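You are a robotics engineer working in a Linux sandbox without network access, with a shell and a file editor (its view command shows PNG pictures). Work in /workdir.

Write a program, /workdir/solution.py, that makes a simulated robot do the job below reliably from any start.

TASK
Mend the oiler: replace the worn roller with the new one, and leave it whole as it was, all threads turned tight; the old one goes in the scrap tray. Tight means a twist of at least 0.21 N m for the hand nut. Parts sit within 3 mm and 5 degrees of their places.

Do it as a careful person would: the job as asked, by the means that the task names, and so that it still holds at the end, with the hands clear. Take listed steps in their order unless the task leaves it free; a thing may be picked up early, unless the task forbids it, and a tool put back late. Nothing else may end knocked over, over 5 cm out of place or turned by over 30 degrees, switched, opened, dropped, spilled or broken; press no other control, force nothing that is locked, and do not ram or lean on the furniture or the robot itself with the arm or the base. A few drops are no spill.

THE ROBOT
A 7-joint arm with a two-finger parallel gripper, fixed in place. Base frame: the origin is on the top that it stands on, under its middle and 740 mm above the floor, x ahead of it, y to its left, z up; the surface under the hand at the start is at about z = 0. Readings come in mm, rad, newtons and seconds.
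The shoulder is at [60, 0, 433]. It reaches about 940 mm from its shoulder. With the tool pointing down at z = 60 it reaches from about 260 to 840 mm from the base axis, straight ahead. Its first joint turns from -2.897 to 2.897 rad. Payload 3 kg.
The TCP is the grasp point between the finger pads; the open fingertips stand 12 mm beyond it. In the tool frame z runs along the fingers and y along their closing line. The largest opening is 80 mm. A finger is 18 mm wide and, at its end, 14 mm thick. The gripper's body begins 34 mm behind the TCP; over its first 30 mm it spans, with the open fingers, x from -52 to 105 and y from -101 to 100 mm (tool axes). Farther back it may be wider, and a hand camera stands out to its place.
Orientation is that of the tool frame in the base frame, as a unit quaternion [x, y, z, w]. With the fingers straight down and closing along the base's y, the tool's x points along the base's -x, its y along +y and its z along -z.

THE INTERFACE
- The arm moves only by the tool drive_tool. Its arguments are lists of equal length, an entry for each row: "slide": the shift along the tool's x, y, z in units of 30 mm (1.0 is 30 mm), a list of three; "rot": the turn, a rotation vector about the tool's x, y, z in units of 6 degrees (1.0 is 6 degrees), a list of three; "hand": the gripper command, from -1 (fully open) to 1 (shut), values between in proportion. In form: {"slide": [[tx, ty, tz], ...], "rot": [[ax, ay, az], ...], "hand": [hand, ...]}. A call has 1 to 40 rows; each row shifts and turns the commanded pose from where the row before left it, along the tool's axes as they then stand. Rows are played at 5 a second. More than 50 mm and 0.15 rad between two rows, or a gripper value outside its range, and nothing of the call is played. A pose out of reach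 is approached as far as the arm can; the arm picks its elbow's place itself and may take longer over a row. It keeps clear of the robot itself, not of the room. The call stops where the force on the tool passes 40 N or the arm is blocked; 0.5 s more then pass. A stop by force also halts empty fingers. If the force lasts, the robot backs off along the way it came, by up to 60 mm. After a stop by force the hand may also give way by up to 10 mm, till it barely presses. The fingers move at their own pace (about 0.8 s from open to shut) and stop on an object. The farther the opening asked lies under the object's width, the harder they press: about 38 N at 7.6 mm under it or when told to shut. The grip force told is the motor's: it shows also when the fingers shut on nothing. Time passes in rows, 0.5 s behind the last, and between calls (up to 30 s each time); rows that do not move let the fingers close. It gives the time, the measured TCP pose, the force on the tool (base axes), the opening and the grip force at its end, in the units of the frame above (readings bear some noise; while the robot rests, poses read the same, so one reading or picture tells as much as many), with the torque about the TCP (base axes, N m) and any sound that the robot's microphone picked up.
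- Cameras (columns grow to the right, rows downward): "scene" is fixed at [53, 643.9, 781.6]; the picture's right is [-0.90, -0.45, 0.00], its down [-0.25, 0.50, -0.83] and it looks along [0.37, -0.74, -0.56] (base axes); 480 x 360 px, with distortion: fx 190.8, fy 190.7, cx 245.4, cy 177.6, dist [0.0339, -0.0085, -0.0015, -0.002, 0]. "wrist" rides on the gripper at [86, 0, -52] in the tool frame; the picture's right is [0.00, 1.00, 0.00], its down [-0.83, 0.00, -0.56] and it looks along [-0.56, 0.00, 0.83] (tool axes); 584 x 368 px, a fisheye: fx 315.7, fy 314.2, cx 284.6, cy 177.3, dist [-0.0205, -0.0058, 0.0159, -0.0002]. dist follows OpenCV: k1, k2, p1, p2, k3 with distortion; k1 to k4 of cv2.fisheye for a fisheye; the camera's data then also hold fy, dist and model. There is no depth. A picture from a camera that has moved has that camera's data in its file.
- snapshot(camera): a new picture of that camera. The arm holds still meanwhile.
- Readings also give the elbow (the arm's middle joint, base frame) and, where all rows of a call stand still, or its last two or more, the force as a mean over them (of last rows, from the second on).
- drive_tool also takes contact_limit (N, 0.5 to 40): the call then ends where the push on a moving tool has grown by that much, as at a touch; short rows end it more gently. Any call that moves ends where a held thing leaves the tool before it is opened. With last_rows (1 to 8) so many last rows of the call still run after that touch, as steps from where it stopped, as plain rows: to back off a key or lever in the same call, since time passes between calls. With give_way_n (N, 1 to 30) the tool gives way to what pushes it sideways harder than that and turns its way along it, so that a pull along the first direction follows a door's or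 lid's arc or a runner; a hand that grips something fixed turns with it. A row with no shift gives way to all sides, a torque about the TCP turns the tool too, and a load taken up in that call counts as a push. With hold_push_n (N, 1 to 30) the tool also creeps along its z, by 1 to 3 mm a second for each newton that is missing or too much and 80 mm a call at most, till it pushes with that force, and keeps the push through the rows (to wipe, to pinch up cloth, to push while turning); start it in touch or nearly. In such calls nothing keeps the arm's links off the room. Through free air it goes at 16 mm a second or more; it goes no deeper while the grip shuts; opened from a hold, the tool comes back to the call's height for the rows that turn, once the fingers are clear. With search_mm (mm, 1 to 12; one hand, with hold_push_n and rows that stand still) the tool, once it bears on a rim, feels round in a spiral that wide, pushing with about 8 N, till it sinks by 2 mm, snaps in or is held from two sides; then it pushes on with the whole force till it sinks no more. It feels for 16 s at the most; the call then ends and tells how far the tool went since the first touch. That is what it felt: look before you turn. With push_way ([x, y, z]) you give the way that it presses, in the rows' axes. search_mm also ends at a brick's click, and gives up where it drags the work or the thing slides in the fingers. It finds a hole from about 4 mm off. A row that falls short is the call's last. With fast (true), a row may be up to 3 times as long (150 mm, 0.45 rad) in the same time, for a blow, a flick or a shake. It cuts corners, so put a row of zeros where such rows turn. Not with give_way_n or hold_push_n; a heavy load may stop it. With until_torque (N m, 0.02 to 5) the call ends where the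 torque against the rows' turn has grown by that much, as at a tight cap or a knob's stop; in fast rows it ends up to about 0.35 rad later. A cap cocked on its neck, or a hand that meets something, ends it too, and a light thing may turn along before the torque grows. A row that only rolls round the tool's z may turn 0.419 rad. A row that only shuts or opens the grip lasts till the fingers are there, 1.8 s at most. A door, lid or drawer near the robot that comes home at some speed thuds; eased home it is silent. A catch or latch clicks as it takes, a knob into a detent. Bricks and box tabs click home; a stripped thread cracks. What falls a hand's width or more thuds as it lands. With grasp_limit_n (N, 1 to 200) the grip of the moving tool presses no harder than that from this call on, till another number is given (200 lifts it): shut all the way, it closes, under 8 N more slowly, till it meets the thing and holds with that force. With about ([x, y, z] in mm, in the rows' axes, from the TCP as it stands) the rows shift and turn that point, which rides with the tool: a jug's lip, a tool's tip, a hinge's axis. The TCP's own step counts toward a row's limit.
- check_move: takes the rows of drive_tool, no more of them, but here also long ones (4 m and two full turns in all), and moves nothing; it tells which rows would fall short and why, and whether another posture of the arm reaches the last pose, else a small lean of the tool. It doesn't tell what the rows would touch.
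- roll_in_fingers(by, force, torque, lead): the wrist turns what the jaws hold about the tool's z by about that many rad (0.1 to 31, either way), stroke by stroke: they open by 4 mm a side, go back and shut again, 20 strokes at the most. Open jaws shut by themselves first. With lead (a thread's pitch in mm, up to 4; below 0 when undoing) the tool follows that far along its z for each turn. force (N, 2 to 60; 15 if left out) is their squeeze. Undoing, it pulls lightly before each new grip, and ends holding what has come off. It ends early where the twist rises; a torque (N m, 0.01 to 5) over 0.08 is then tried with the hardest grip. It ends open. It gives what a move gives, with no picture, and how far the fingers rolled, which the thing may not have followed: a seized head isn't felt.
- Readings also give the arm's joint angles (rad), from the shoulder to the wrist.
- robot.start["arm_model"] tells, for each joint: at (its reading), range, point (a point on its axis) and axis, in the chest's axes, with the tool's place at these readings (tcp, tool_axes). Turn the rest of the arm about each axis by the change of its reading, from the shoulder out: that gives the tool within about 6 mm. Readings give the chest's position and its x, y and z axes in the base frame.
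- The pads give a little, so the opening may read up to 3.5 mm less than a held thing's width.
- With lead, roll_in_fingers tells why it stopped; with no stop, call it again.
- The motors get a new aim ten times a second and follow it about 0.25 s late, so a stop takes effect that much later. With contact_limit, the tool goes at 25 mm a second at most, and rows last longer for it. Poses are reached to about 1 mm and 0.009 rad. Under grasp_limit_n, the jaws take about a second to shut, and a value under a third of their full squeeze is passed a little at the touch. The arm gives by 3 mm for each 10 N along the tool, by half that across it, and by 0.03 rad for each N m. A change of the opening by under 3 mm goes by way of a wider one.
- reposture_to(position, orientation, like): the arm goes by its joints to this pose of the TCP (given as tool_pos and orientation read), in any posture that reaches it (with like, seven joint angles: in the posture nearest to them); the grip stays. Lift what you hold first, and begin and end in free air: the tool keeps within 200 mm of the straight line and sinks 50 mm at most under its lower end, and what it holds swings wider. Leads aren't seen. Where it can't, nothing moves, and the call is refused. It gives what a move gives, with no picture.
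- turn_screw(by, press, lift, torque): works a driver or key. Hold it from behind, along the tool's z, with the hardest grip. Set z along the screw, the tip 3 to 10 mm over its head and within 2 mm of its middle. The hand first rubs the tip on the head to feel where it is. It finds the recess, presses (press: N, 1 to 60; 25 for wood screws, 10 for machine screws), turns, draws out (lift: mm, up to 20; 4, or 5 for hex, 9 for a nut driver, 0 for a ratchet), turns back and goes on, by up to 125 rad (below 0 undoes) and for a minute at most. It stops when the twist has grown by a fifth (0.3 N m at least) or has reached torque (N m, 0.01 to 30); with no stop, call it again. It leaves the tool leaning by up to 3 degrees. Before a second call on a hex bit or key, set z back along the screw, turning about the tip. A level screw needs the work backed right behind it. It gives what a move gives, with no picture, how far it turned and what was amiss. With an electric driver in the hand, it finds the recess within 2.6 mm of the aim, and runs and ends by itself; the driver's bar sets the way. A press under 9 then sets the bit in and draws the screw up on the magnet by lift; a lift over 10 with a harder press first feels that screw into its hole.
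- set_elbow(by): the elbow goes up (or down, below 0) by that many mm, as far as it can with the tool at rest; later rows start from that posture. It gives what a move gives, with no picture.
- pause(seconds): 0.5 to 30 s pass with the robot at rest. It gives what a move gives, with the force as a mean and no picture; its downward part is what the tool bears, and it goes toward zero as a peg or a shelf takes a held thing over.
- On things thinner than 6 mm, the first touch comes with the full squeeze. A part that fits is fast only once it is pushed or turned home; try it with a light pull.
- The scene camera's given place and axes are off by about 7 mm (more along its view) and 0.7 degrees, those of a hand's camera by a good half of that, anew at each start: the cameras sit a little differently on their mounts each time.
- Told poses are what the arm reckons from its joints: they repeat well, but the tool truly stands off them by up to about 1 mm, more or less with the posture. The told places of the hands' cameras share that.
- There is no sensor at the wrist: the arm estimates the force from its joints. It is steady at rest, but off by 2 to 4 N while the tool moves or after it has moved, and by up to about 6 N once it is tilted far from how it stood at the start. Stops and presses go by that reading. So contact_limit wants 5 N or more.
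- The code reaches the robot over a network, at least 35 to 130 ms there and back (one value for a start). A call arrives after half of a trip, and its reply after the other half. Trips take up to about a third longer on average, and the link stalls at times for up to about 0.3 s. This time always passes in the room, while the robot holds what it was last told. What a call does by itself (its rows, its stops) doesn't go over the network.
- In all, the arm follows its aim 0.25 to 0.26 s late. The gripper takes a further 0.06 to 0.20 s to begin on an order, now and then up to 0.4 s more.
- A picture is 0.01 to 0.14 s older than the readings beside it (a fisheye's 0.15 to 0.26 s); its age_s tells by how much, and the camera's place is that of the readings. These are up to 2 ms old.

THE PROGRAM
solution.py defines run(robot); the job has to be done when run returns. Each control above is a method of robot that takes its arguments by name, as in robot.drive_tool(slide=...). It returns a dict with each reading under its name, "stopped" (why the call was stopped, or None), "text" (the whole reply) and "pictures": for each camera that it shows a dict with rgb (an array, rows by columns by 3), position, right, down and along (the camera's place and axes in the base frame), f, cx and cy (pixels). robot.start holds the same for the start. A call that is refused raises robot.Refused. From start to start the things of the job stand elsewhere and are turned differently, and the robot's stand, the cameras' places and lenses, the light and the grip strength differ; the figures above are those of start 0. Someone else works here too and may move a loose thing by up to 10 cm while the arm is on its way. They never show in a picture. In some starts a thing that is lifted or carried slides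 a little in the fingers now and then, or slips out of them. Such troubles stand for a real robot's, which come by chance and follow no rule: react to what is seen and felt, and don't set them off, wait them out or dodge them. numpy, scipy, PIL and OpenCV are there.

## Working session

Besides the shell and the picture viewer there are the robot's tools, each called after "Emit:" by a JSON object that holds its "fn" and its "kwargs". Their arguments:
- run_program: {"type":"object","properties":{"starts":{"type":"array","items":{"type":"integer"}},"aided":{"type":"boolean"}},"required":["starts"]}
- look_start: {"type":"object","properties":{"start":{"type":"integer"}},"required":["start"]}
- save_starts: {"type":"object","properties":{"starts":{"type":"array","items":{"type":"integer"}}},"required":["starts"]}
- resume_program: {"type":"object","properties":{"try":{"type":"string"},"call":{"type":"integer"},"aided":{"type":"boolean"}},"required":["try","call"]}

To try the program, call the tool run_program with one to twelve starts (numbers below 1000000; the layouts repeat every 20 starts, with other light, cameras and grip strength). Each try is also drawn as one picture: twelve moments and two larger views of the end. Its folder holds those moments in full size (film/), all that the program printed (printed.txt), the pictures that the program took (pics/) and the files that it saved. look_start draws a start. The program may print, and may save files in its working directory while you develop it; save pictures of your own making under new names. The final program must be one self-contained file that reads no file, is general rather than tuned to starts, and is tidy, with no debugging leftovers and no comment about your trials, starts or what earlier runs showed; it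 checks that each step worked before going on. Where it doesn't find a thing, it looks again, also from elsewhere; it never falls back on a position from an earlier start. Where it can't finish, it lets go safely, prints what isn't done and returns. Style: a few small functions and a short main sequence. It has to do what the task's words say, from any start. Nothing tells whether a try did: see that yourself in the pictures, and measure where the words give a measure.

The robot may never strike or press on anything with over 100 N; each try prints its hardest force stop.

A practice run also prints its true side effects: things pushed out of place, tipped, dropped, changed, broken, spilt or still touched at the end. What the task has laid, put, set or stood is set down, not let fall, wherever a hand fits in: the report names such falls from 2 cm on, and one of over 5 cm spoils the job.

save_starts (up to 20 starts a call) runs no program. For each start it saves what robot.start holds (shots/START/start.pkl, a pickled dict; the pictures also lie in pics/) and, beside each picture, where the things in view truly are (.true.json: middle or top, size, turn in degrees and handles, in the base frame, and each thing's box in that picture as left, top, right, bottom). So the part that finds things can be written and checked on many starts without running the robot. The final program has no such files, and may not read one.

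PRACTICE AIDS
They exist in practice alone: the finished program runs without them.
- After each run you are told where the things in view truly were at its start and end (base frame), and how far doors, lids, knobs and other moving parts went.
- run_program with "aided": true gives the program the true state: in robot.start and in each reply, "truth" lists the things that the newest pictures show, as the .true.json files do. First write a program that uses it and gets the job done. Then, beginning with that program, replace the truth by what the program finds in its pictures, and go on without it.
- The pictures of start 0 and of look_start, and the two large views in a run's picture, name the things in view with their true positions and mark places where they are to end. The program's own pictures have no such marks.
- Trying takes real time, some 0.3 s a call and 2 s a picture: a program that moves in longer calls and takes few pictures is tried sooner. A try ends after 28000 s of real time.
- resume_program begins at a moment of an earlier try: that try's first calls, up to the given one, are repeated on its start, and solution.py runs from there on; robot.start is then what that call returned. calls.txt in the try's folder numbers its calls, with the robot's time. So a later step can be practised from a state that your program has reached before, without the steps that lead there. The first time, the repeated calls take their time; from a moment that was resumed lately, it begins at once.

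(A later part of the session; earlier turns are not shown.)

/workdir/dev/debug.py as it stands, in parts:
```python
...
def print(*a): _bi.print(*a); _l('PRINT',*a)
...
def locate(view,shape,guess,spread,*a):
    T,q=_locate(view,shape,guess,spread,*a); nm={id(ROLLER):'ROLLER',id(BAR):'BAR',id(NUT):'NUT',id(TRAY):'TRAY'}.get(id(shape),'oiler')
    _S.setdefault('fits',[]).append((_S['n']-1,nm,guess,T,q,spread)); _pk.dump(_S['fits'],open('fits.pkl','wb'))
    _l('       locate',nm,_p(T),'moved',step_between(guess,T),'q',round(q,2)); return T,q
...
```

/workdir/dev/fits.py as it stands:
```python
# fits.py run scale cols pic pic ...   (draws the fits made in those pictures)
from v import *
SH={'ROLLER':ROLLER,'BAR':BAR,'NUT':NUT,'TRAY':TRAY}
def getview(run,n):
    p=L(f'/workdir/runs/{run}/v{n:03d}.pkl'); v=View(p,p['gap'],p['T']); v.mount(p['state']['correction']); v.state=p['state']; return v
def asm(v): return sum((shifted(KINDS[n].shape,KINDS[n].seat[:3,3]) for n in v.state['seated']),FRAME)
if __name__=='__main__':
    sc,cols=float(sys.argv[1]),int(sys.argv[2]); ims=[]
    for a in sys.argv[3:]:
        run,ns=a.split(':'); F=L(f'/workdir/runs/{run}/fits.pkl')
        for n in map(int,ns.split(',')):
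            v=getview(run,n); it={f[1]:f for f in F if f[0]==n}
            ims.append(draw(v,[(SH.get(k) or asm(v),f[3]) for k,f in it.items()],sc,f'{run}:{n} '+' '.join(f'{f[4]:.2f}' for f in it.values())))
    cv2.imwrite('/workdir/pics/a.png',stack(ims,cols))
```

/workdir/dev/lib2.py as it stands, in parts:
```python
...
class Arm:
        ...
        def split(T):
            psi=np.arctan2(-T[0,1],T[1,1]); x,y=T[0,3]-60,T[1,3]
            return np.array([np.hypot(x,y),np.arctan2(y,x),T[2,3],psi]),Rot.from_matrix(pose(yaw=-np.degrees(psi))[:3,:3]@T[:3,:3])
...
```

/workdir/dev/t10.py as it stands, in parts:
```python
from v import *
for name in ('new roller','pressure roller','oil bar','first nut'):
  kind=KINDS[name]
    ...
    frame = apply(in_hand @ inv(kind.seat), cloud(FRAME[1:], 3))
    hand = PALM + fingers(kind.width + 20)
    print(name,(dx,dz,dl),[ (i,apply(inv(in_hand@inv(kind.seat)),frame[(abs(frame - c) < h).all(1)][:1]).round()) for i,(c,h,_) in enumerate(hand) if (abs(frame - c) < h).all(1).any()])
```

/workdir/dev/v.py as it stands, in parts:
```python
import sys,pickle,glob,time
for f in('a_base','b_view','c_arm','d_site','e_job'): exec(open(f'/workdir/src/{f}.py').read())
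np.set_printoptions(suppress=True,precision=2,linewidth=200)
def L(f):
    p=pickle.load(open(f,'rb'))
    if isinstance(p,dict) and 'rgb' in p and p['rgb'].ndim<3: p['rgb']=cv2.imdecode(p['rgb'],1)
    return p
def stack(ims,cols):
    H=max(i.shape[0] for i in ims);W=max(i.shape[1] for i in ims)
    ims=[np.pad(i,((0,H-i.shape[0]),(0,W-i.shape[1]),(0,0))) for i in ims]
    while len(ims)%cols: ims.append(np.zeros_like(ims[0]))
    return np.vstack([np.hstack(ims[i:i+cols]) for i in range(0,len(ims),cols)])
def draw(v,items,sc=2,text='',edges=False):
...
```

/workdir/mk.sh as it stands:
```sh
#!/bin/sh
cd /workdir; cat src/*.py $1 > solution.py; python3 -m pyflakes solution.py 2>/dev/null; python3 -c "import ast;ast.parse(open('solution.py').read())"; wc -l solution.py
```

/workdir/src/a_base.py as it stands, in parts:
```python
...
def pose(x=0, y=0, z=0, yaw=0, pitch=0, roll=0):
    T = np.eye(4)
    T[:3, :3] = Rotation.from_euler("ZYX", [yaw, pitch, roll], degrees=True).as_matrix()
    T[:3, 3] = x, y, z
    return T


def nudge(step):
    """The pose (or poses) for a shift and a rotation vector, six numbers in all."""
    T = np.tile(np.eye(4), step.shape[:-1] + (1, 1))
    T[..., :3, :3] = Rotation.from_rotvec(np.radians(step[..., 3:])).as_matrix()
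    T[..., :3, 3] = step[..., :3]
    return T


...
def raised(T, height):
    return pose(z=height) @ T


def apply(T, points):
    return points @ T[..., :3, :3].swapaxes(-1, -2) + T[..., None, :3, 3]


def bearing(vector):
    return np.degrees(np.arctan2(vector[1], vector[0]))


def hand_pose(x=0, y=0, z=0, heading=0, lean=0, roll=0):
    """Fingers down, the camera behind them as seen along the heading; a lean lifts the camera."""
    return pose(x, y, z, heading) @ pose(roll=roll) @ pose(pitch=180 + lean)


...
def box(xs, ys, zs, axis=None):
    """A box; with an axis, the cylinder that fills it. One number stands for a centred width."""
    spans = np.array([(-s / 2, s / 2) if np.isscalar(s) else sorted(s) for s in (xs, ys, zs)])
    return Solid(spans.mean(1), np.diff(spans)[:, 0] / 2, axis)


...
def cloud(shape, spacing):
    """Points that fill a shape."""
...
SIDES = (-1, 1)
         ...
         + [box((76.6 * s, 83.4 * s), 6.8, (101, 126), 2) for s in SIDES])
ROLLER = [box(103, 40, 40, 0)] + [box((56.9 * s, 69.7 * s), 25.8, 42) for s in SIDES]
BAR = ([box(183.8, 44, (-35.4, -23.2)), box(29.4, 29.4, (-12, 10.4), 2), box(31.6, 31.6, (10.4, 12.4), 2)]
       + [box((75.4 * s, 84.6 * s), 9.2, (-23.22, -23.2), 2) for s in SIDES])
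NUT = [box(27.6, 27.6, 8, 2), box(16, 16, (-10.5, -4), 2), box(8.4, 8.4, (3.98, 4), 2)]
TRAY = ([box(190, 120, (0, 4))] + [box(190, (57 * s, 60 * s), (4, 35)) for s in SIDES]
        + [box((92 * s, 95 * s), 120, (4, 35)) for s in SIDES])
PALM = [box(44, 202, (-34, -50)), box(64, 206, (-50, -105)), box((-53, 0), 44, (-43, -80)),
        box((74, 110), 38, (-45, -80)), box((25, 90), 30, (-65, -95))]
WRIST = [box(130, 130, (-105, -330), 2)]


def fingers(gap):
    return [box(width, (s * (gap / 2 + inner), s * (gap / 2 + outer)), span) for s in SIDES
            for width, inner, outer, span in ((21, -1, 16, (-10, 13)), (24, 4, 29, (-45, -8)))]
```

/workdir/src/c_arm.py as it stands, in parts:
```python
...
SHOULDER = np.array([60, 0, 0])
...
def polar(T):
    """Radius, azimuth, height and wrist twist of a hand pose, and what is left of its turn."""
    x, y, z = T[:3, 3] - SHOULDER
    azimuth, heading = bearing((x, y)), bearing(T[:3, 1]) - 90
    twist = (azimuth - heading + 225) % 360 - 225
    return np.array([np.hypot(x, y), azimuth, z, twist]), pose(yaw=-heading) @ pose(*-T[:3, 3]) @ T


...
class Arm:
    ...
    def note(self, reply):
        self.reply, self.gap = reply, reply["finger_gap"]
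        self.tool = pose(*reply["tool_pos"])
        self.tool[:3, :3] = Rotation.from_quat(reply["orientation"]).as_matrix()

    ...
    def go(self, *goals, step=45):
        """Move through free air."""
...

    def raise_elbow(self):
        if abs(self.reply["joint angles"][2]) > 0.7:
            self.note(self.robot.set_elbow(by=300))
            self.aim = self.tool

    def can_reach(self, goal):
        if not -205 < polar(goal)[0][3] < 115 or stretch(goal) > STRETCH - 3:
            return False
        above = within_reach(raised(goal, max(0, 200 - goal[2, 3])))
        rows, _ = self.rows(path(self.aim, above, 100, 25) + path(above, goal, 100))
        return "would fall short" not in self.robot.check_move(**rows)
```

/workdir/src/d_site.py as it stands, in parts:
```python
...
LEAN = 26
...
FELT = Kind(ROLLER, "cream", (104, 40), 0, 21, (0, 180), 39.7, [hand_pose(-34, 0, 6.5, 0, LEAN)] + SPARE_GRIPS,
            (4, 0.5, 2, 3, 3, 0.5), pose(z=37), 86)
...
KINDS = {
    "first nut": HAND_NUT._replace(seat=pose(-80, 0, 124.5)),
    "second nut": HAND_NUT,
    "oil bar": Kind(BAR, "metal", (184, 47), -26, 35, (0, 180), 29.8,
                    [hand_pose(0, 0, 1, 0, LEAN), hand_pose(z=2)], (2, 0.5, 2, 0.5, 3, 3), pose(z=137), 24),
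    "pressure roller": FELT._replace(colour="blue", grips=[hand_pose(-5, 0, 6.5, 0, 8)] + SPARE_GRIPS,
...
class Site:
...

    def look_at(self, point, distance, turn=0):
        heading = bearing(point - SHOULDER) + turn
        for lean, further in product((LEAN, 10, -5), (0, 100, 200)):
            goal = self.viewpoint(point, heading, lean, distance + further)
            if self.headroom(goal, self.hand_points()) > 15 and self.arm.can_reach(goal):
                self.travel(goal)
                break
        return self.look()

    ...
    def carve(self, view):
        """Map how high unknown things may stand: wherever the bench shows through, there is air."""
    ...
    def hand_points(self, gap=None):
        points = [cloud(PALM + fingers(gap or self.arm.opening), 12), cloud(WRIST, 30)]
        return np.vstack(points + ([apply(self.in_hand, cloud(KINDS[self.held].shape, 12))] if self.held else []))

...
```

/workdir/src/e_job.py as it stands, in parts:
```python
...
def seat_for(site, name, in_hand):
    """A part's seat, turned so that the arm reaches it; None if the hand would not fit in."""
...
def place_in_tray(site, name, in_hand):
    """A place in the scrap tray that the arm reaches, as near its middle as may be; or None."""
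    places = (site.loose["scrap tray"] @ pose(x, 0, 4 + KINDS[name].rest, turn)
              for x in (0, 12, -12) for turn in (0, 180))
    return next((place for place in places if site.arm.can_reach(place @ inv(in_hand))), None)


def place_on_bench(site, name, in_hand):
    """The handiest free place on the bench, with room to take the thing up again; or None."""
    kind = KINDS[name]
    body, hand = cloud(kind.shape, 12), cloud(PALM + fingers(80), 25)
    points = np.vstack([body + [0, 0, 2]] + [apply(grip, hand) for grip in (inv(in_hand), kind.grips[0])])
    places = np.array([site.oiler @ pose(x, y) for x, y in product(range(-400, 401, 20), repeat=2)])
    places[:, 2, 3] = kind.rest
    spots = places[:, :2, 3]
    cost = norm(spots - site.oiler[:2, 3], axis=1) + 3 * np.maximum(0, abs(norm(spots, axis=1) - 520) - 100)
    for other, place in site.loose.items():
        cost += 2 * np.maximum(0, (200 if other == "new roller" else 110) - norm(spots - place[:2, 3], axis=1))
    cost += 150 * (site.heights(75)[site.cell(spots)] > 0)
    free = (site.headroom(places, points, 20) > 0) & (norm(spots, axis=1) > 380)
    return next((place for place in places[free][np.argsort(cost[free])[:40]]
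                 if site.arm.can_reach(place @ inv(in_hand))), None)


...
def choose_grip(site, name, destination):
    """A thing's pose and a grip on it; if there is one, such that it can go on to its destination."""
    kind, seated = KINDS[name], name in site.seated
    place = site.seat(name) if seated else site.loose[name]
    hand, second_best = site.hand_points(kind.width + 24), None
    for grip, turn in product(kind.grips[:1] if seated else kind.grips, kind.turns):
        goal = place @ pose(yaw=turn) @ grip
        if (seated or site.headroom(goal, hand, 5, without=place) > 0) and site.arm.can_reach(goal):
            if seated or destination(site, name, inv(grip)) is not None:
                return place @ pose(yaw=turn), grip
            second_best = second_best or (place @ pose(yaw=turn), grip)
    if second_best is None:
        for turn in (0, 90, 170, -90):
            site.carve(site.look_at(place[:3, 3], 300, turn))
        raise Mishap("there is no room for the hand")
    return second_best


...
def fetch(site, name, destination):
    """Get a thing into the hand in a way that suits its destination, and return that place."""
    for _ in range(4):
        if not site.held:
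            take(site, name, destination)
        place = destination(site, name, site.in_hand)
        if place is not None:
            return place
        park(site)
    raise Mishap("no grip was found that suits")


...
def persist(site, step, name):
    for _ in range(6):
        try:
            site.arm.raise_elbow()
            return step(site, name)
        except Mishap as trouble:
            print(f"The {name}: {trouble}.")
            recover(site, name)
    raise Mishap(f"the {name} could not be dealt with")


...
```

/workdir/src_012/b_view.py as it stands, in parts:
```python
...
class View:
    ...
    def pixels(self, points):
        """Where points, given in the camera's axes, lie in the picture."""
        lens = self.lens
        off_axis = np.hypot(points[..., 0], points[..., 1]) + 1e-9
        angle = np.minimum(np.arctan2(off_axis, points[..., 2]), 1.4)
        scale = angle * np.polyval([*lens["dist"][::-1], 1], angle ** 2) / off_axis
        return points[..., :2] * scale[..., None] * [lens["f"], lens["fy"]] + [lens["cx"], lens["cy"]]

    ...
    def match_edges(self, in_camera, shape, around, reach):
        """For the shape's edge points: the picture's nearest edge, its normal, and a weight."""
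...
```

View /workdir/pics/a.png

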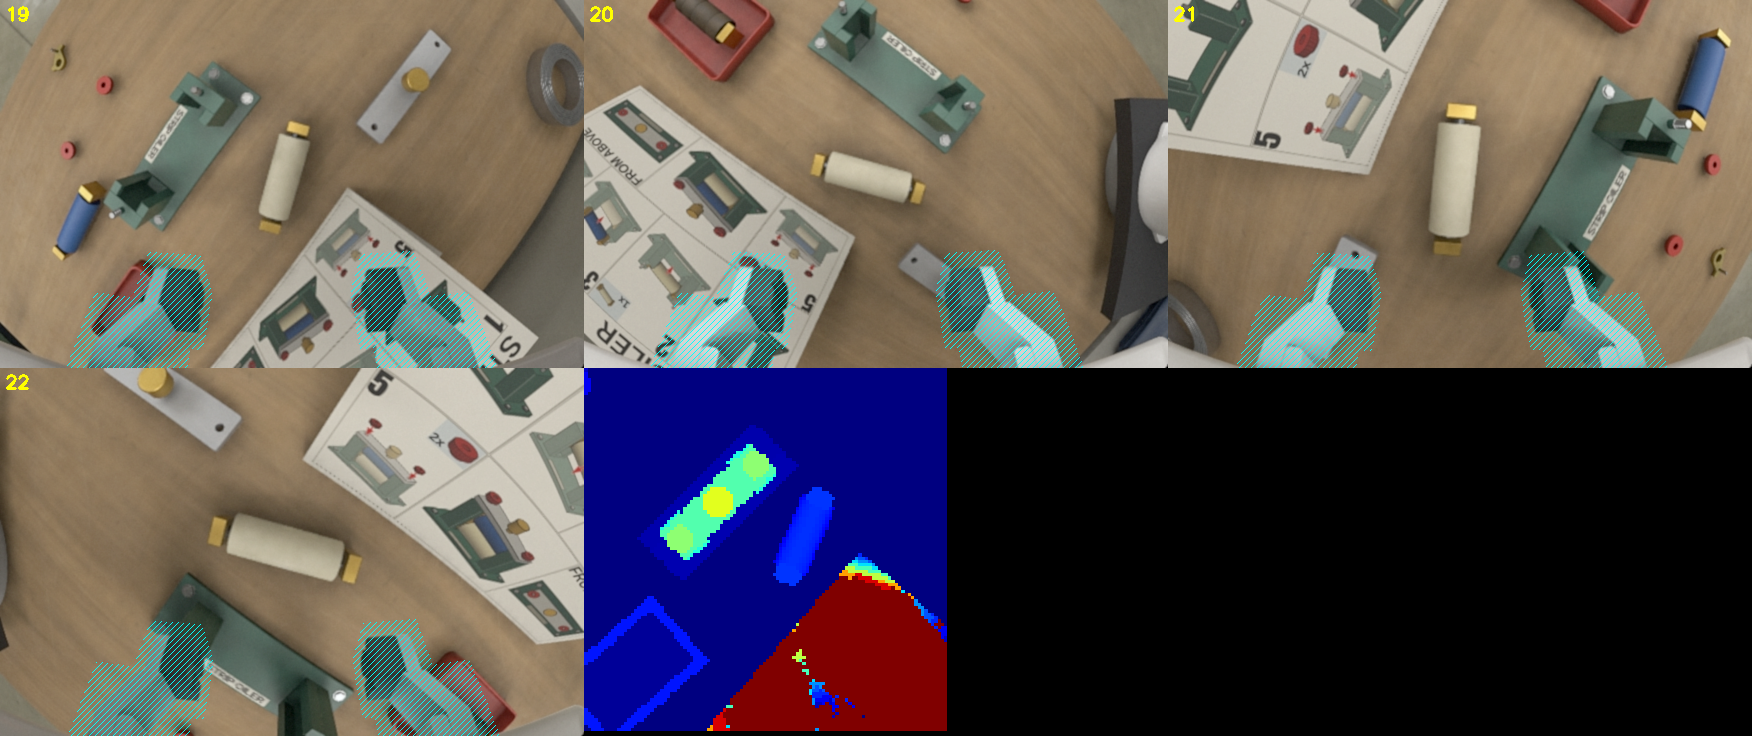

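```bash
cd /workdir/dev && cat > t11.py <<'EOF'
from fits import *
import re,random
def mk(d): return [box(2*d[0],d[1],d[1],0)]+[box((d[2]*s,d[3]*s),d[4],(-21,d[5])) for s in SIDES]
d0=np.array([51.5,40,56.9,69.7,25.8,21.])
for name in ('new roller','worn roller','pressure roller'):
    V=[]
    for run in sorted(glob.glob('/workdir/runs/014_*')):
        run=run.split('/')[-1]; F=L(f'/workdir/runs/{run}/fits.pkl'); log=open(f'/workdir/runs/{run}/log.txt').read()
        ns=[int(m.group(1)) for m in re.finditer(r'PIC (\d+)\n.*\n *INHAND '+name,log)][:2]
        for n in ns:
            v=getview(run,n); t=[t for t in v.lens['truth'] if t['name']==name]
            if not t or t[0]['tilt']>0: continue
            T=[f[3] for f in F if f[0]==n and f[1]=='ROLLER'][0].copy(); est=T[:3,3].copy()
            T=pose(*t[0]['centre'],bearing(T[:,0])); v.T=T; v.e=T[:3,:3].T@(est-T[:3,3]); V.append(v)
    print(name,len(V),'est-truth',np.mean([v.e for v in V],0),np.std([v.e for v in V],0))
    d=d0.copy(); X=np.zeros((len(V),6)); sp=np.array([.6,.6,.6,1,.3,.4])
    for reach in (10,7,5,3,3):
        M=[]
        for v,x in zip(V,X):
            C=inv(v.camera)@v.T@nudge(x); ms=[]
            for k,so in enumerate(mk(d)):
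                p,f,nn,w=v.match_edges(C,[so],mk(d),reach); ms.append(((p-so.centre)/so.half,f,nn,w))
            M.append(ms)
        def res(z):
            dd=z[:6]; out=[(dd-d0)/3]; S=mk(dd)
            for v,x,ms in zip(V,z[6:].reshape(-1,6),M):
                C=inv(v.camera)@v.T@nudge(x)
                g=np.concatenate([w*((v.pixels(apply(C,so.centre+u*so.half))-f)*nn).sum(1) for so,(u,f,nn,w) in zip(S,ms) if len(u)])
                out+=[np.sign(g)*np.sqrt(np.log1p((4*g/reach)**2))*reach/6,x/sp]
            return np.concatenate(out)
        z=least_squares(res,np.r_[d,X.ravel()],max_nfev=6).x; d=z[:6]; X=z[6:].reshape(-1,6)
    print('  dims',d,'mean x',X.mean(0),'sd',X.std(0))
    if name!='worn roller': globals().setdefault('ims',[]).append(draw(V[0],[(mk(d),V[0].T@nudge(X[0]))],1.6,name))
cv2.imwrite('/workdir/pics/a.png',stack(ims,2))
EOF
python3 t11.py; grep -n "worn" ../runs/014_start3/log.txt | head -0; awk '/== persist \[.worn/{c++} /== persist \[.new/{c=0} c==1' ../runs/014_start3/log.txt | grep -v "PIC" | tail -32 | cut -c1-170
```

```text
new roller 13 est-truth [ 0.5   0.4  -2.45] [0.58 0.38 1.85]
  dims [52.53 39.78 57.91 69.69 24.84 22.58] mean x [-0.01  0.31 -0.02  0.14  0.    0.03] sd [0.42 0.28 0.28 0.22 0.22 0.11]
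worn roller 20 est-truth [ 0.41  0.3  -2.5 ] [0.52 0.57 1.14]
  dims [51.88 38.29 57.59 69.83 25.06 22.33] mean x [-0.    0.2   0.01 -0.03 -0.12 -0.09] sd [0.44 0.41 0.44 0.23 0.21 0.18]
pressure roller 20 est-truth [ 0.16  0.1  -0.96] [0.56 0.62 0.52]
  dims [52.81 39.53 57.9  69.96 24.9  21.77] mean x [-0.    0.11  0.   -0.04  0.02  0.01] sd [0.54 0.62 0.43 0.21 0.21 0.04]
== take ['worn roller'] real 334
 337.1 #187 drive n33 [294.9, -287.9, 96.5] F [0.9, -0.7, 0.7] Tz 0.08 gap 57.7 0.1   q37 -0.038 -0.265 
 338.2 #188 drive n1 [294.8, -287.9, 96.5] F [0.9, -0.4, 0.8] Tz 0.08 gap 63.6 0.0   q37 -0.038 -0.265 
       locate ROLLER [ 294.21 -288.24   21.     90.39   -0.03   -0.02] moved [ 0. -0.  0. -0.  0. -0.] q 0.0
!! MISHAP in take : the worn roller is not where it was
PRINT The worn roller: the worn roller is not where it was.
== recover ['worn roller'] real 346
 339.9 #190 drive n1 [294.8, -287.9, 96.4] F [0.5, -0.6, 0.5] Tz 0.07 gap 78.7 0.0   q37 -0.038 -0.265 
 343.8 #191 drive n16 25 [294.9, -288.2, 175.2] F [0.0, 0.2, 0.3] Tz -0.04 gap 78.7 0.0   q37 -0.15 -0.674 
 350.8 #193 drive n30 [167.7, -719.7, 344.2] F [-0.9, -1.0, -0.9] Tz 0.08 gap 78.7 0.0   q37 -0.438 -0.14 
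       locate TRAY [ 185.48 -825.91   -0.92   87.03   -0.11    0.25] moved [-3.18  1.14 -0.92  0.25 -0.11 -0.17] q 0.71
 355.5 #196 drive n16 [293.2, -296.5, 263.3] F [-0.9, -0.4, -1.0] Tz -0.02 gap 78.7 0.1   q37 -0.316 -0.017 
       locate ROLLER [ 369.1  -232.57   21.21   90.07    0.01    0.01] moved [-1.4   0.12  0.21  0.01  0.01  0.23] q 0.89
== take ['worn roller'] real 365
 363.1 #204 drive n26 [367.8, -202.4, 101.0] F [1.1, -1.4, -0.3] Tz 0.18 gap 78.7 0.1   q37 -0.056 0.532 
 364.3 #205 drive n1 [367.7, -202.4, 100.6] F [1.0, -1.3, -0.7] Tz 0.19 gap 63.6 0.1   q37 -0.054 0.531 
       locate ROLLER [ 369.9  -233.54   21.17   90.34    0.2    -0.17] moved [-0.97 -0.8  -0.04 -0.19  0.19  0.28] q 0.9
 365.9 #207 drive n2 [370.1, -203.1, 96.1] F [1.0, -0.3, -1.5] Tz 0.14 gap 63.6 0.1   q37 -0.051 0.538 
 369.3 #208 drive n14 10 [369.9, -203.3, 30.7] F [0.2, -2.3, 0.2] Tz 0.29 gap 63.6 0.0   q37 -0.016 0.644 
 371.1 #209 drive n1 [369.5, -203.1, 30.6] F [-0.1, -1.2, 0.0] Tz 0.22 gap 39.5 38.0   q37 -0.016 0.646 
 373.5 #210 drive n9 20 [370.0, -203.3, 76.0] F [1.0, 0.5, -4.0] Tz -0.09 gap 39.5 38.8   q37 -0.04 0.59 
       locate ROLLER [ 372.5  -233.66   66.6    89.06   -0.7     0.06] moved [-0.17 -2.25  0.13  0.29 -0.6  -1.69] q 0.85
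       INHAND worn roller [-64.41   0.84  -3.03  18.2   -0.29  -1.64] oil [-314.09  278.68   66.17  178.68   -0.66    0.07] truth [([371.0, -233.0, 67.0], -92.0, 1)]
 383.2 #213 drive n40 [249.6, -727.6, 327.1] F [0.8, -1.4, -3.9] Tz -0.05 gap 39.5 39.1   q37 0.087 -3.103 
 386.6 #214 drive n14 [182.7, -794.9, 104.3] F [1.4, -2.2, -3.8] Tz 0.1 gap 39.5 38.8   q37 0.178 -3.321 
       locate ROLLER [ 184.5  -825.29   94.44   86.87   -0.67    1.27] moved [ 0.18 -0.55 -0.78  1.07 -0.6   0.14] q 0.83
       INHAND worn roller [-64.24   0.56  -3.95  19.26  -0.92  -1.6 ] oil [276.24  86.69  94.43 176.48  -0.63   1.28] truth [([183.0, -825.0, 95.0], -94.0, 1)]
       locate TRAY [ 186.59 -822.07   -0.09  -92.98    0.23   -0.04] moved [-3.89  0.91  0.83  0.21  0.12 -0.  ] q 0.66
 388.6 #216 drive n2 [184.7, -791.3, 98.6] F [1.4, -0.2, -3.2] Tz 0.1 gap 39.5 39.0   q37 0.216 -3.351 
 392.1 #217 drive n14 8 [183.8, -791.7, 34.3] F [1.4, -1.3, 1.3] Tz 0.32 gap 39.5 38.9   q37 0.244 -3.367 
 394.2 #218 drive n1 [184.0, -791.4, 34.7] F [2.5, -2.5, 0.9] Tz 0.12 gap 57.4 0.0   q37 0.243 -3.365 
 396.0 #219 drive n6 15 [184.4, -791.4, 61.8] F [-0.8, -0.4, -0.1] Tz 0.01 gap 57.4 0.0   q37 0.244 -3.351 
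```

View /workdir/pics/a.png

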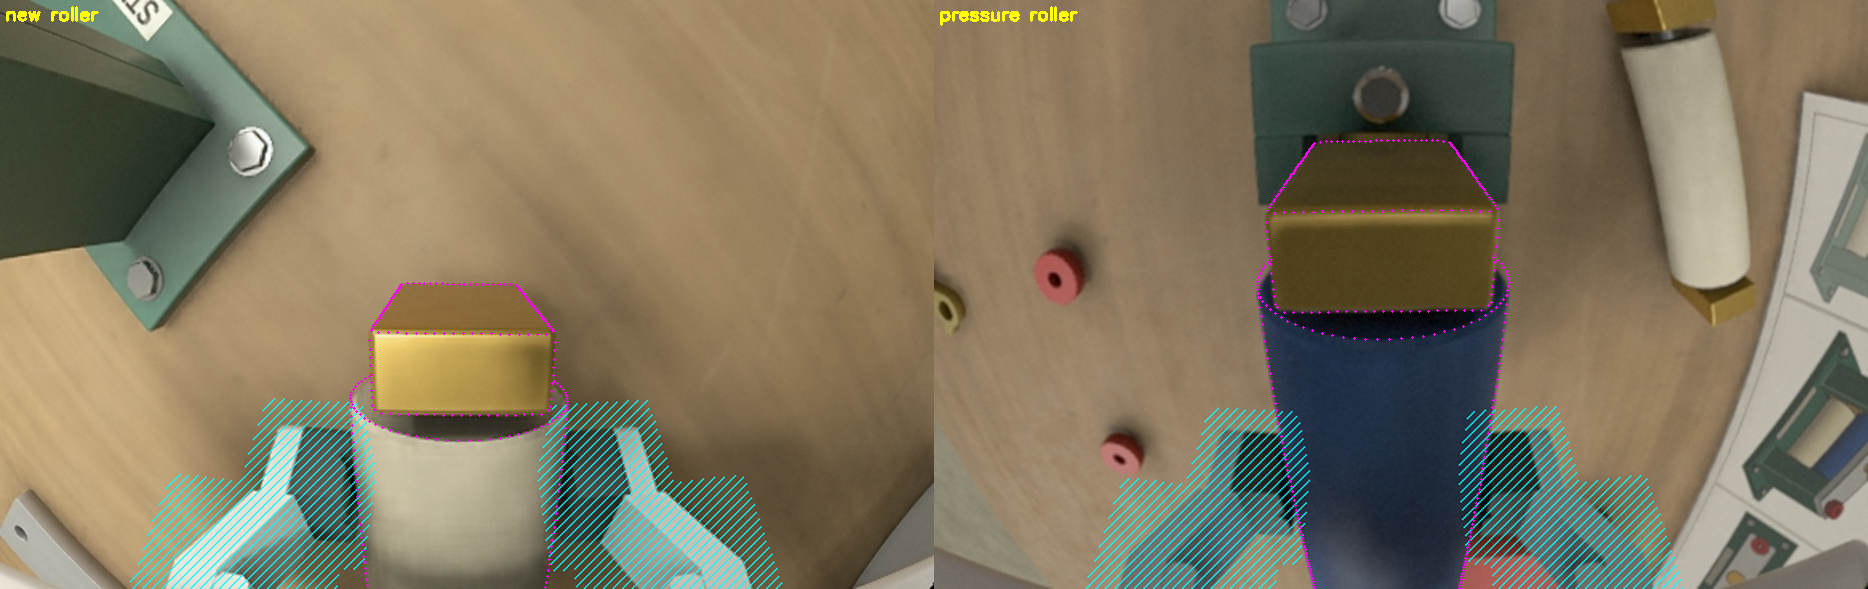

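```bash
cd /workdir && cat > dev/ed.py <<'EOF'
def sub(f,a,b):
    f='/workdir/src/'+{'a':'a_base','b':'b_view','c':'c_arm','d':'d_site','e':'e_job'}[f]+'.py' if len(f)==1 else f
    s=open(f).read(); assert s.count(a)==1,(f,a,s.count(a)); open(f,'w').write(s.replace(a,b))
def between(f,a,b,new):
    f='/workdir/src/'+{'a':'a_base','b':'b_view','c':'c_arm','d':'d_site','e':'e_job'}[f]+'.py' if len(f)==1 else f
    s=open(f).read(); assert s.count(a)==1,(f,a,s.count(a)); i=s.index(a); j=s.index(b,i+1) if b else len(s); open(f,'w').write(s[:i]+new+s[j:])
EOF
cd dev && python3 - <<'EOF'
from ed import *
sub('a','ROLLER = [box(103, 40, 40, 0)] + [box((56.9 * s, 69.7 * s), 25.8, 42) for s in SIDES]','ROLLER = [box(104.6, 39.4, 39.4, 0)] + [box((57.8 * s, 69.8 * s), 25.1, 43.4) for s in SIDES]')
between('a','PALM = ','WRIST = ','''PALM = [box(44, 202, (-34, -50)), box(64, 206, (-50, -105)), box((-53, 0), 44, (-43, -80)),
        box((25, 90), 30, (-65, -95))]
CAMERA, CAMERA_SEAT = [box(44, 42, (-28, 0))], pose(86, 0, -52, pitch=-34)
''')
sub('a','''def fingers(gap):''','''def hand_cloud(gap, spacing):
    return np.vstack([cloud(PALM + fingers(gap), spacing), apply(CAMERA_SEAT, cloud(CAMERA, spacing))])


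def within(shape, points):
    """Whether any of the points lies inside a shape made of boxes."""
    return any((abs(points - centre) < half).all(1).any() for centre, half, _ in shape)


def fingers(gap):''')
sub('e','''    hand = PALM + fingers(kind.width + 20)
    if abs(in_hand[1, 2]) > 0.14 or any((abs(frame - centre) < half).all(1).any() for centre, half, _ in hand):
        return None''','''    if (abs(in_hand[1, 2]) > 0.14 or within(PALM + fingers(kind.width + 20), frame)
            or within(CAMERA, apply(inv(CAMERA_SEAT), frame))):
        return None''')
sub('e','cloud(PALM + fingers(80), 25)','hand_cloud(80, 25)')
sub('e','''pose(x, 0, 4 + KINDS[name].rest, turn)
              for x in (0, 12, -12) for turn in (0, 180))''','''pose(x, y, 4 + KINDS[name].rest, turn)
              for x, y in [(0, 0), (10, 0), (-10, 0), *product((16, -16), (9, -9))] for turn in (0, 180))''')
sub('e','''        for turn in (0, 90, 170, -90):
            site.carve(site.look_at(place[:3, 3], 300, turn))''','''        for turn in range(170, -110, -45):
            site.carve(site.look_at(place[:3, 3], 400, turn, (-5, 10, LEAN)))''')
sub('d','[cloud(PALM + fingers(gap or self.arm.opening), 12), cloud(WRIST, 30)]','[hand_cloud(gap or self.arm.opening, 12), cloud(WRIST, 30)]')
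sub('d','''distance, turn=0):
        heading = bearing(point - SHOULDER) + turn
        for lean, further in product((LEAN, 10, -5), (0, 100, 200)):''','''distance, turn=0, leans=(LEAN, 10, -5)):
        heading = bearing(point - SHOULDER) + turn
        for lean, further in product(leans, (0, 100, 200)):''')
between('c','    def raise_elbow','    def can_reach','''    def unwind(self):
        """Work near the base swings the elbow round; take it back over the top, high in the air."""
        if abs(self.reply["joint angles"][2]) > 1.5:
            azimuth = np.radians(polar(self.aim)[0][1])
            above = hand_pose(*SHOULDER[:2] + 430 * np.array([np.cos(azimuth), np.sin(azimuth)]), 420,
                              np.degrees(azimuth))
            self.go(raised(self.aim, 420 - self.aim[2, 3]), above)
            with suppress(self.robot.Refused):
                self.note(self.robot.reposture_to(position=self.reply["tool_pos"],
                                                  orientation=self.reply["orientation"],
                                                  like=[azimuth, 0, 0, 2, 0, 1.1, 0]))
                self.aim = self.tool

''')
sub('e','            site.arm.raise_elbow()\n','            if not site.held:\n                site.arm.unwind()\n')
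EOF
cat > t12.py <<'EOF'
from fits import *
import re
class A: 
    def can_reach(s,g): return True
class S:
    arm=A()
    def seat(s,n): return KINDS[n].seat
for name in ('new roller','pressure roller','oil bar','first nut'):
    g=KINDS[name].grips[0]
    print(name,[[ (dx,dl) for dl in range(-30,31,2) if seat_for(S(),name,inv(pose(dx,0,dz)@g@pose(pitch=dl))) is not None][::][i] for dx,dz in((0,0),(0,-2),(4,0),(-4,0),(0,4)) for i in(0,-1)])
print([i for i,g in enumerate(FELT.grips) if seat_for(S(),'new roller',inv(g)) is not None],[i for i,g in enumerate(KINDS['pressure roller'].grips) if seat_for(S(),'pressure roller',inv(g)) is not None])
for name in ('new roller','worn roller','pressure roller','oil bar','first nut','second nut'):
    E=[]
    for run in sorted(glob.glob('/workdir/runs/014_*')):
        run=run.split('/')[-1]; F=L(f'/workdir/runs/{run}/fits.pkl'); log=open(f'/workdir/runs/{run}/log.txt').read()
        for n in [int(m.group(1)) for m in re.finditer(r'PIC (\d+)\n.*\n *INHAND '+name,log)][:2]:
            v=getview(run,n); f=[f for f in F if f[0]==n][0]
            t=[t for t in v.lens['truth'] if t['name']==name.replace('first','hand').replace('second','hand') and norm(t['centre']-f[3][:3,3])<20]
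            if not t: continue
            T,q=locate(v,KINDS[name].shape,f[2],KINDS[name].play)
            e=(inv(T)@np.r_[t[0]['centre'],1])[:3]; E.append(np.r_[-e,Rotation.from_matrix(T[:3,:3]).as_euler('ZYX',degrees=True)[1:],q])
    print(name,len(E),'est-truth',np.median(E,0),np.std(E,0))
EOF
python3 t12.py; grep -h "joint angles" ../runs/007_start7/printed.txt | head -3
```

```text
new roller [(0, -4), (0, 10), (0, 0), (0, 10), (4, -2), (4, 4), (-4, -6), (-4, 16), (0, -10), (0, 10)]
pressure roller [(0, -28), (0, 18), (0, -26), (0, 16), (4, -26), (4, 16), (-4, -28), (-4, 18), (0, -30), (0, 20)]
oil bar [(0, -30), (0, 28), (0, -30), (0, 28), (4, -30), (4, 26), (-4, -30), (-4, 30), (0, -30), (0, 30)]
first nut [(0, -30), (0, 30), (0, -30), (0, 30), (4, -30), (4, 30), (-4, -30), (-4, 30), (0, -30), (0, 30)]
[0, 2] [0, 2, 4, 5, 7, 8]
new roller 20 est-truth [ 0.06  0.47 -0.16  0.02  0.1   0.81] [0.45 0.75 1.06 1.5  0.98 0.04]
worn roller 24 est-truth [0.02 0.34 0.23 0.1  0.07 0.8 ] [0.52 0.58 0.65 0.56 0.67 0.02]
pressure roller 24 est-truth [-0.07  0.19  0.03 -0.14 -0.1   0.83] [0.54 0.59 0.49 0.3  0.23 0.02]
oil bar 23 est-truth [-0.17  0.22 10.5   0.05 -0.02  0.84] [0.45 0.59 0.42 0.27 0.3  0.01]
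first nut 23 est-truth [-1.62  0.16  4.44  1.4   0.02  0.79] [0.96 0.43 0.71 1.17 0.26 0.04]
second nut 23 est-truth [-1.6   0.02  4.41  1.11  0.02  0.8 ] [1.15 0.7  0.7  0.86 0.17 0.04]
joint angles: [-0.164, 0.284, 0.431, 2.354, -0.225, 0.546, 0.449]
```

```bash
cd /workdir/dev && cat > t13.py <<'EOF'
from fits import *
import re
def mk(d): return [box(d[0],d[0],(d[1],d[2]),2),box(d[3],d[3],(d[4]-.02,d[4]),2),box(16,16,(-10.5,d[1]),2)]
d0=np.array([27.6,-4,4,8.4,4.])
V=[]
for run in sorted(glob.glob('/workdir/runs/014_*')):
    run=run.split('/')[-1]; F=L(f'/workdir/runs/{run}/fits.pkl'); log=open(f'/workdir/runs/{run}/log.txt').read()
    for n in [int(m.group(1)) for m in re.finditer(r'PIC (\d+)\n.*\n *INHAND \w+ nut',log)][:3]:
        v=getview(run,n); T=[f[3] for f in F if f[0]==n][0]
        t=[t for t in v.lens['truth'] if t['name']=='hand nut' and norm(t['centre']-T[:3,3])<20]
        if not t or t[0]['tilt']>0: continue
        v.T=pose(*np.add(t[0]['centre'],[0,0,3]),bearing(T[:,0])); V.append(v)
V=V[:22]
d=d0.copy(); X=np.zeros((len(V),6)); sp=np.array([.5,.5,.4,.3,.3,.01])
for reach in (10,7,5,3,3):
    M=[]
    for v,x in zip(V,X):
        C=inv(v.camera)@v.T@nudge(x); ms=[]
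        for k,so in enumerate(mk(d)[:2]):
            p,f,nn,w=v.match_edges(C,[so],mk(d)[:1] if k==0 else [],reach); ms.append(((p-so.centre)/so.half,f,nn,w))
        M.append(ms)
    def res(z):
        dd=z[:5]; out=[(dd-d0)/3]; S=mk(dd)
        for v,x,ms in zip(V,z[5:].reshape(-1,6),M):
            C=inv(v.camera)@v.T@nudge(x)
            g=np.concatenate([w*((v.pixels(apply(C,so.centre+u*so.half))-f)*nn).sum(1) for so,(u,f,nn,w) in zip(S,ms) if len(u)])
            out+=[np.sign(g)*np.sqrt(np.log1p((4*g/reach)**2))*reach/6,x/sp]
        return np.concatenate(out)
    z=least_squares(res,np.r_[d,X.ravel()],max_nfev=6).x; d=z[:5]; X=z[5:].reshape(-1,6)
print(len(V),'dims',d,'mean x',X.mean(0),'sd',X.std(0))
ims=[draw(v,[(mk(d),v.T@nudge(x))],4)[900:1400,850:1450] for v,x in list(zip(V,X))[::7]]
cv2.imwrite('/workdir/pics/a.png',stack(ims,4))
EOF
python3 t13.py
```

```text
22 dims [26.14 -5.48  4.67  8.74  4.63] mean x [-0.02  0.05 -0.    0.01 -0.01 -0.  ] sd [0.36 0.59 0.38 0.02 0.08 0.  ]
```

View /workdir/pics/a.png

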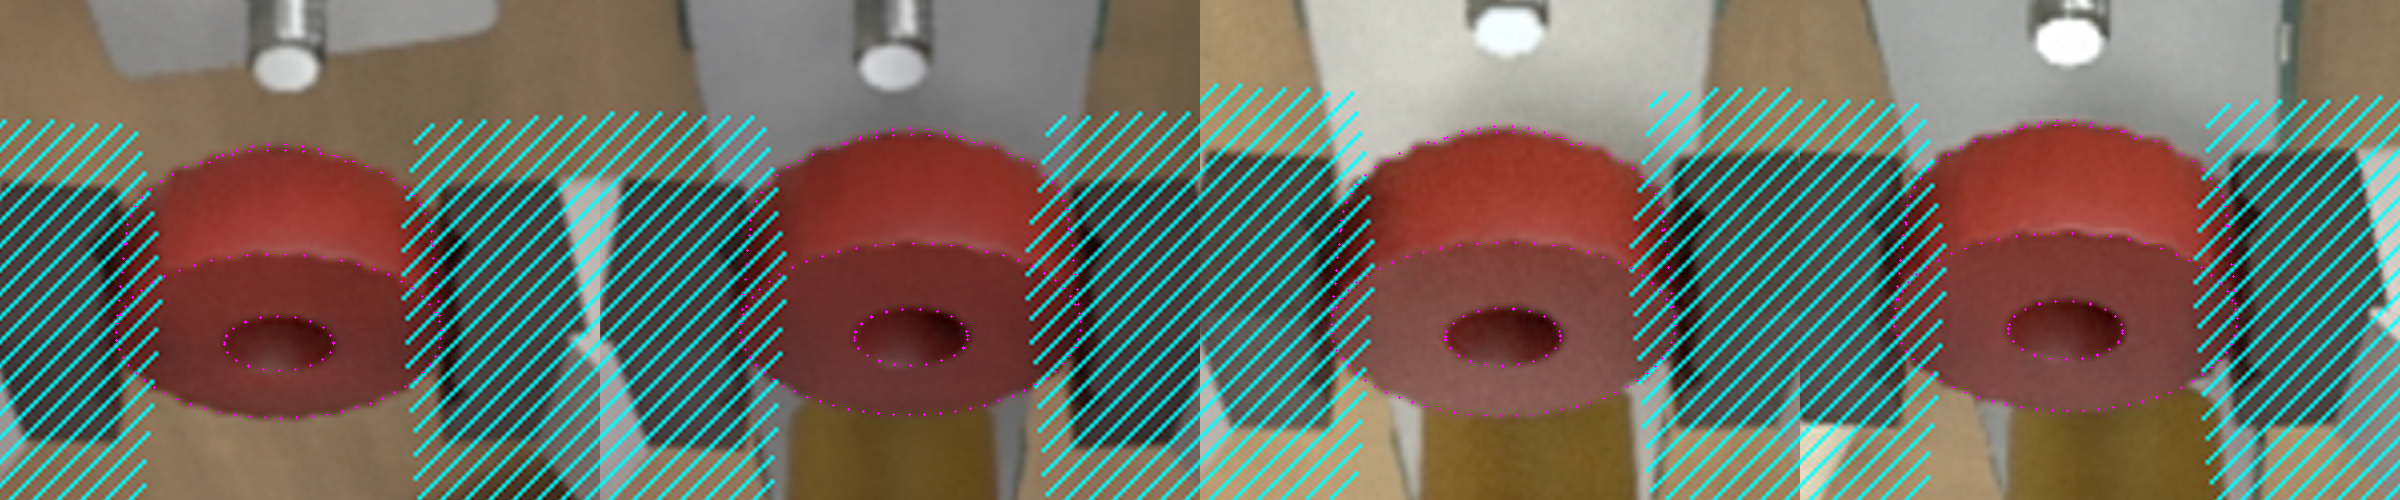

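```bash
cd /workdir/dev && python3 - <<'EOF'
from ed import *
sub('a','NUT = [box(27.6, 27.6, 8, 2), box(16, 16, (-10.5, -4), 2), box(8.4, 8.4, (3.98, 4), 2)]','NUT = [box(26.3, 26.3, (-5.4, 4.6), 2), box(16, 16, (-10.5, -5.4), 2), box(8.7, 8.7, (4.58, 4.6), 2)]')
EOF
sed -i "s/^for name in ('new roller','worn roller','pressure roller','oil bar','first nut','second nut'):/for name in ('first nut','second nut'):/" t12.py; python3 t12.py | tail -2; cd ..; ./mk.sh dev/debug.py
```

```text
first nut 23 est-truth [-0.11  0.15  2.9  -0.41 -0.03  0.9 ] [0.54 0.41 0.53 1.37 0.23 0.02]
second nut 23 est-truth [ 0.34  0.04  3.12 -0.68  0.05  0.9 ] [0.74 0.7  0.64 1.03 0.23 0.03]
1144 solution.py
```

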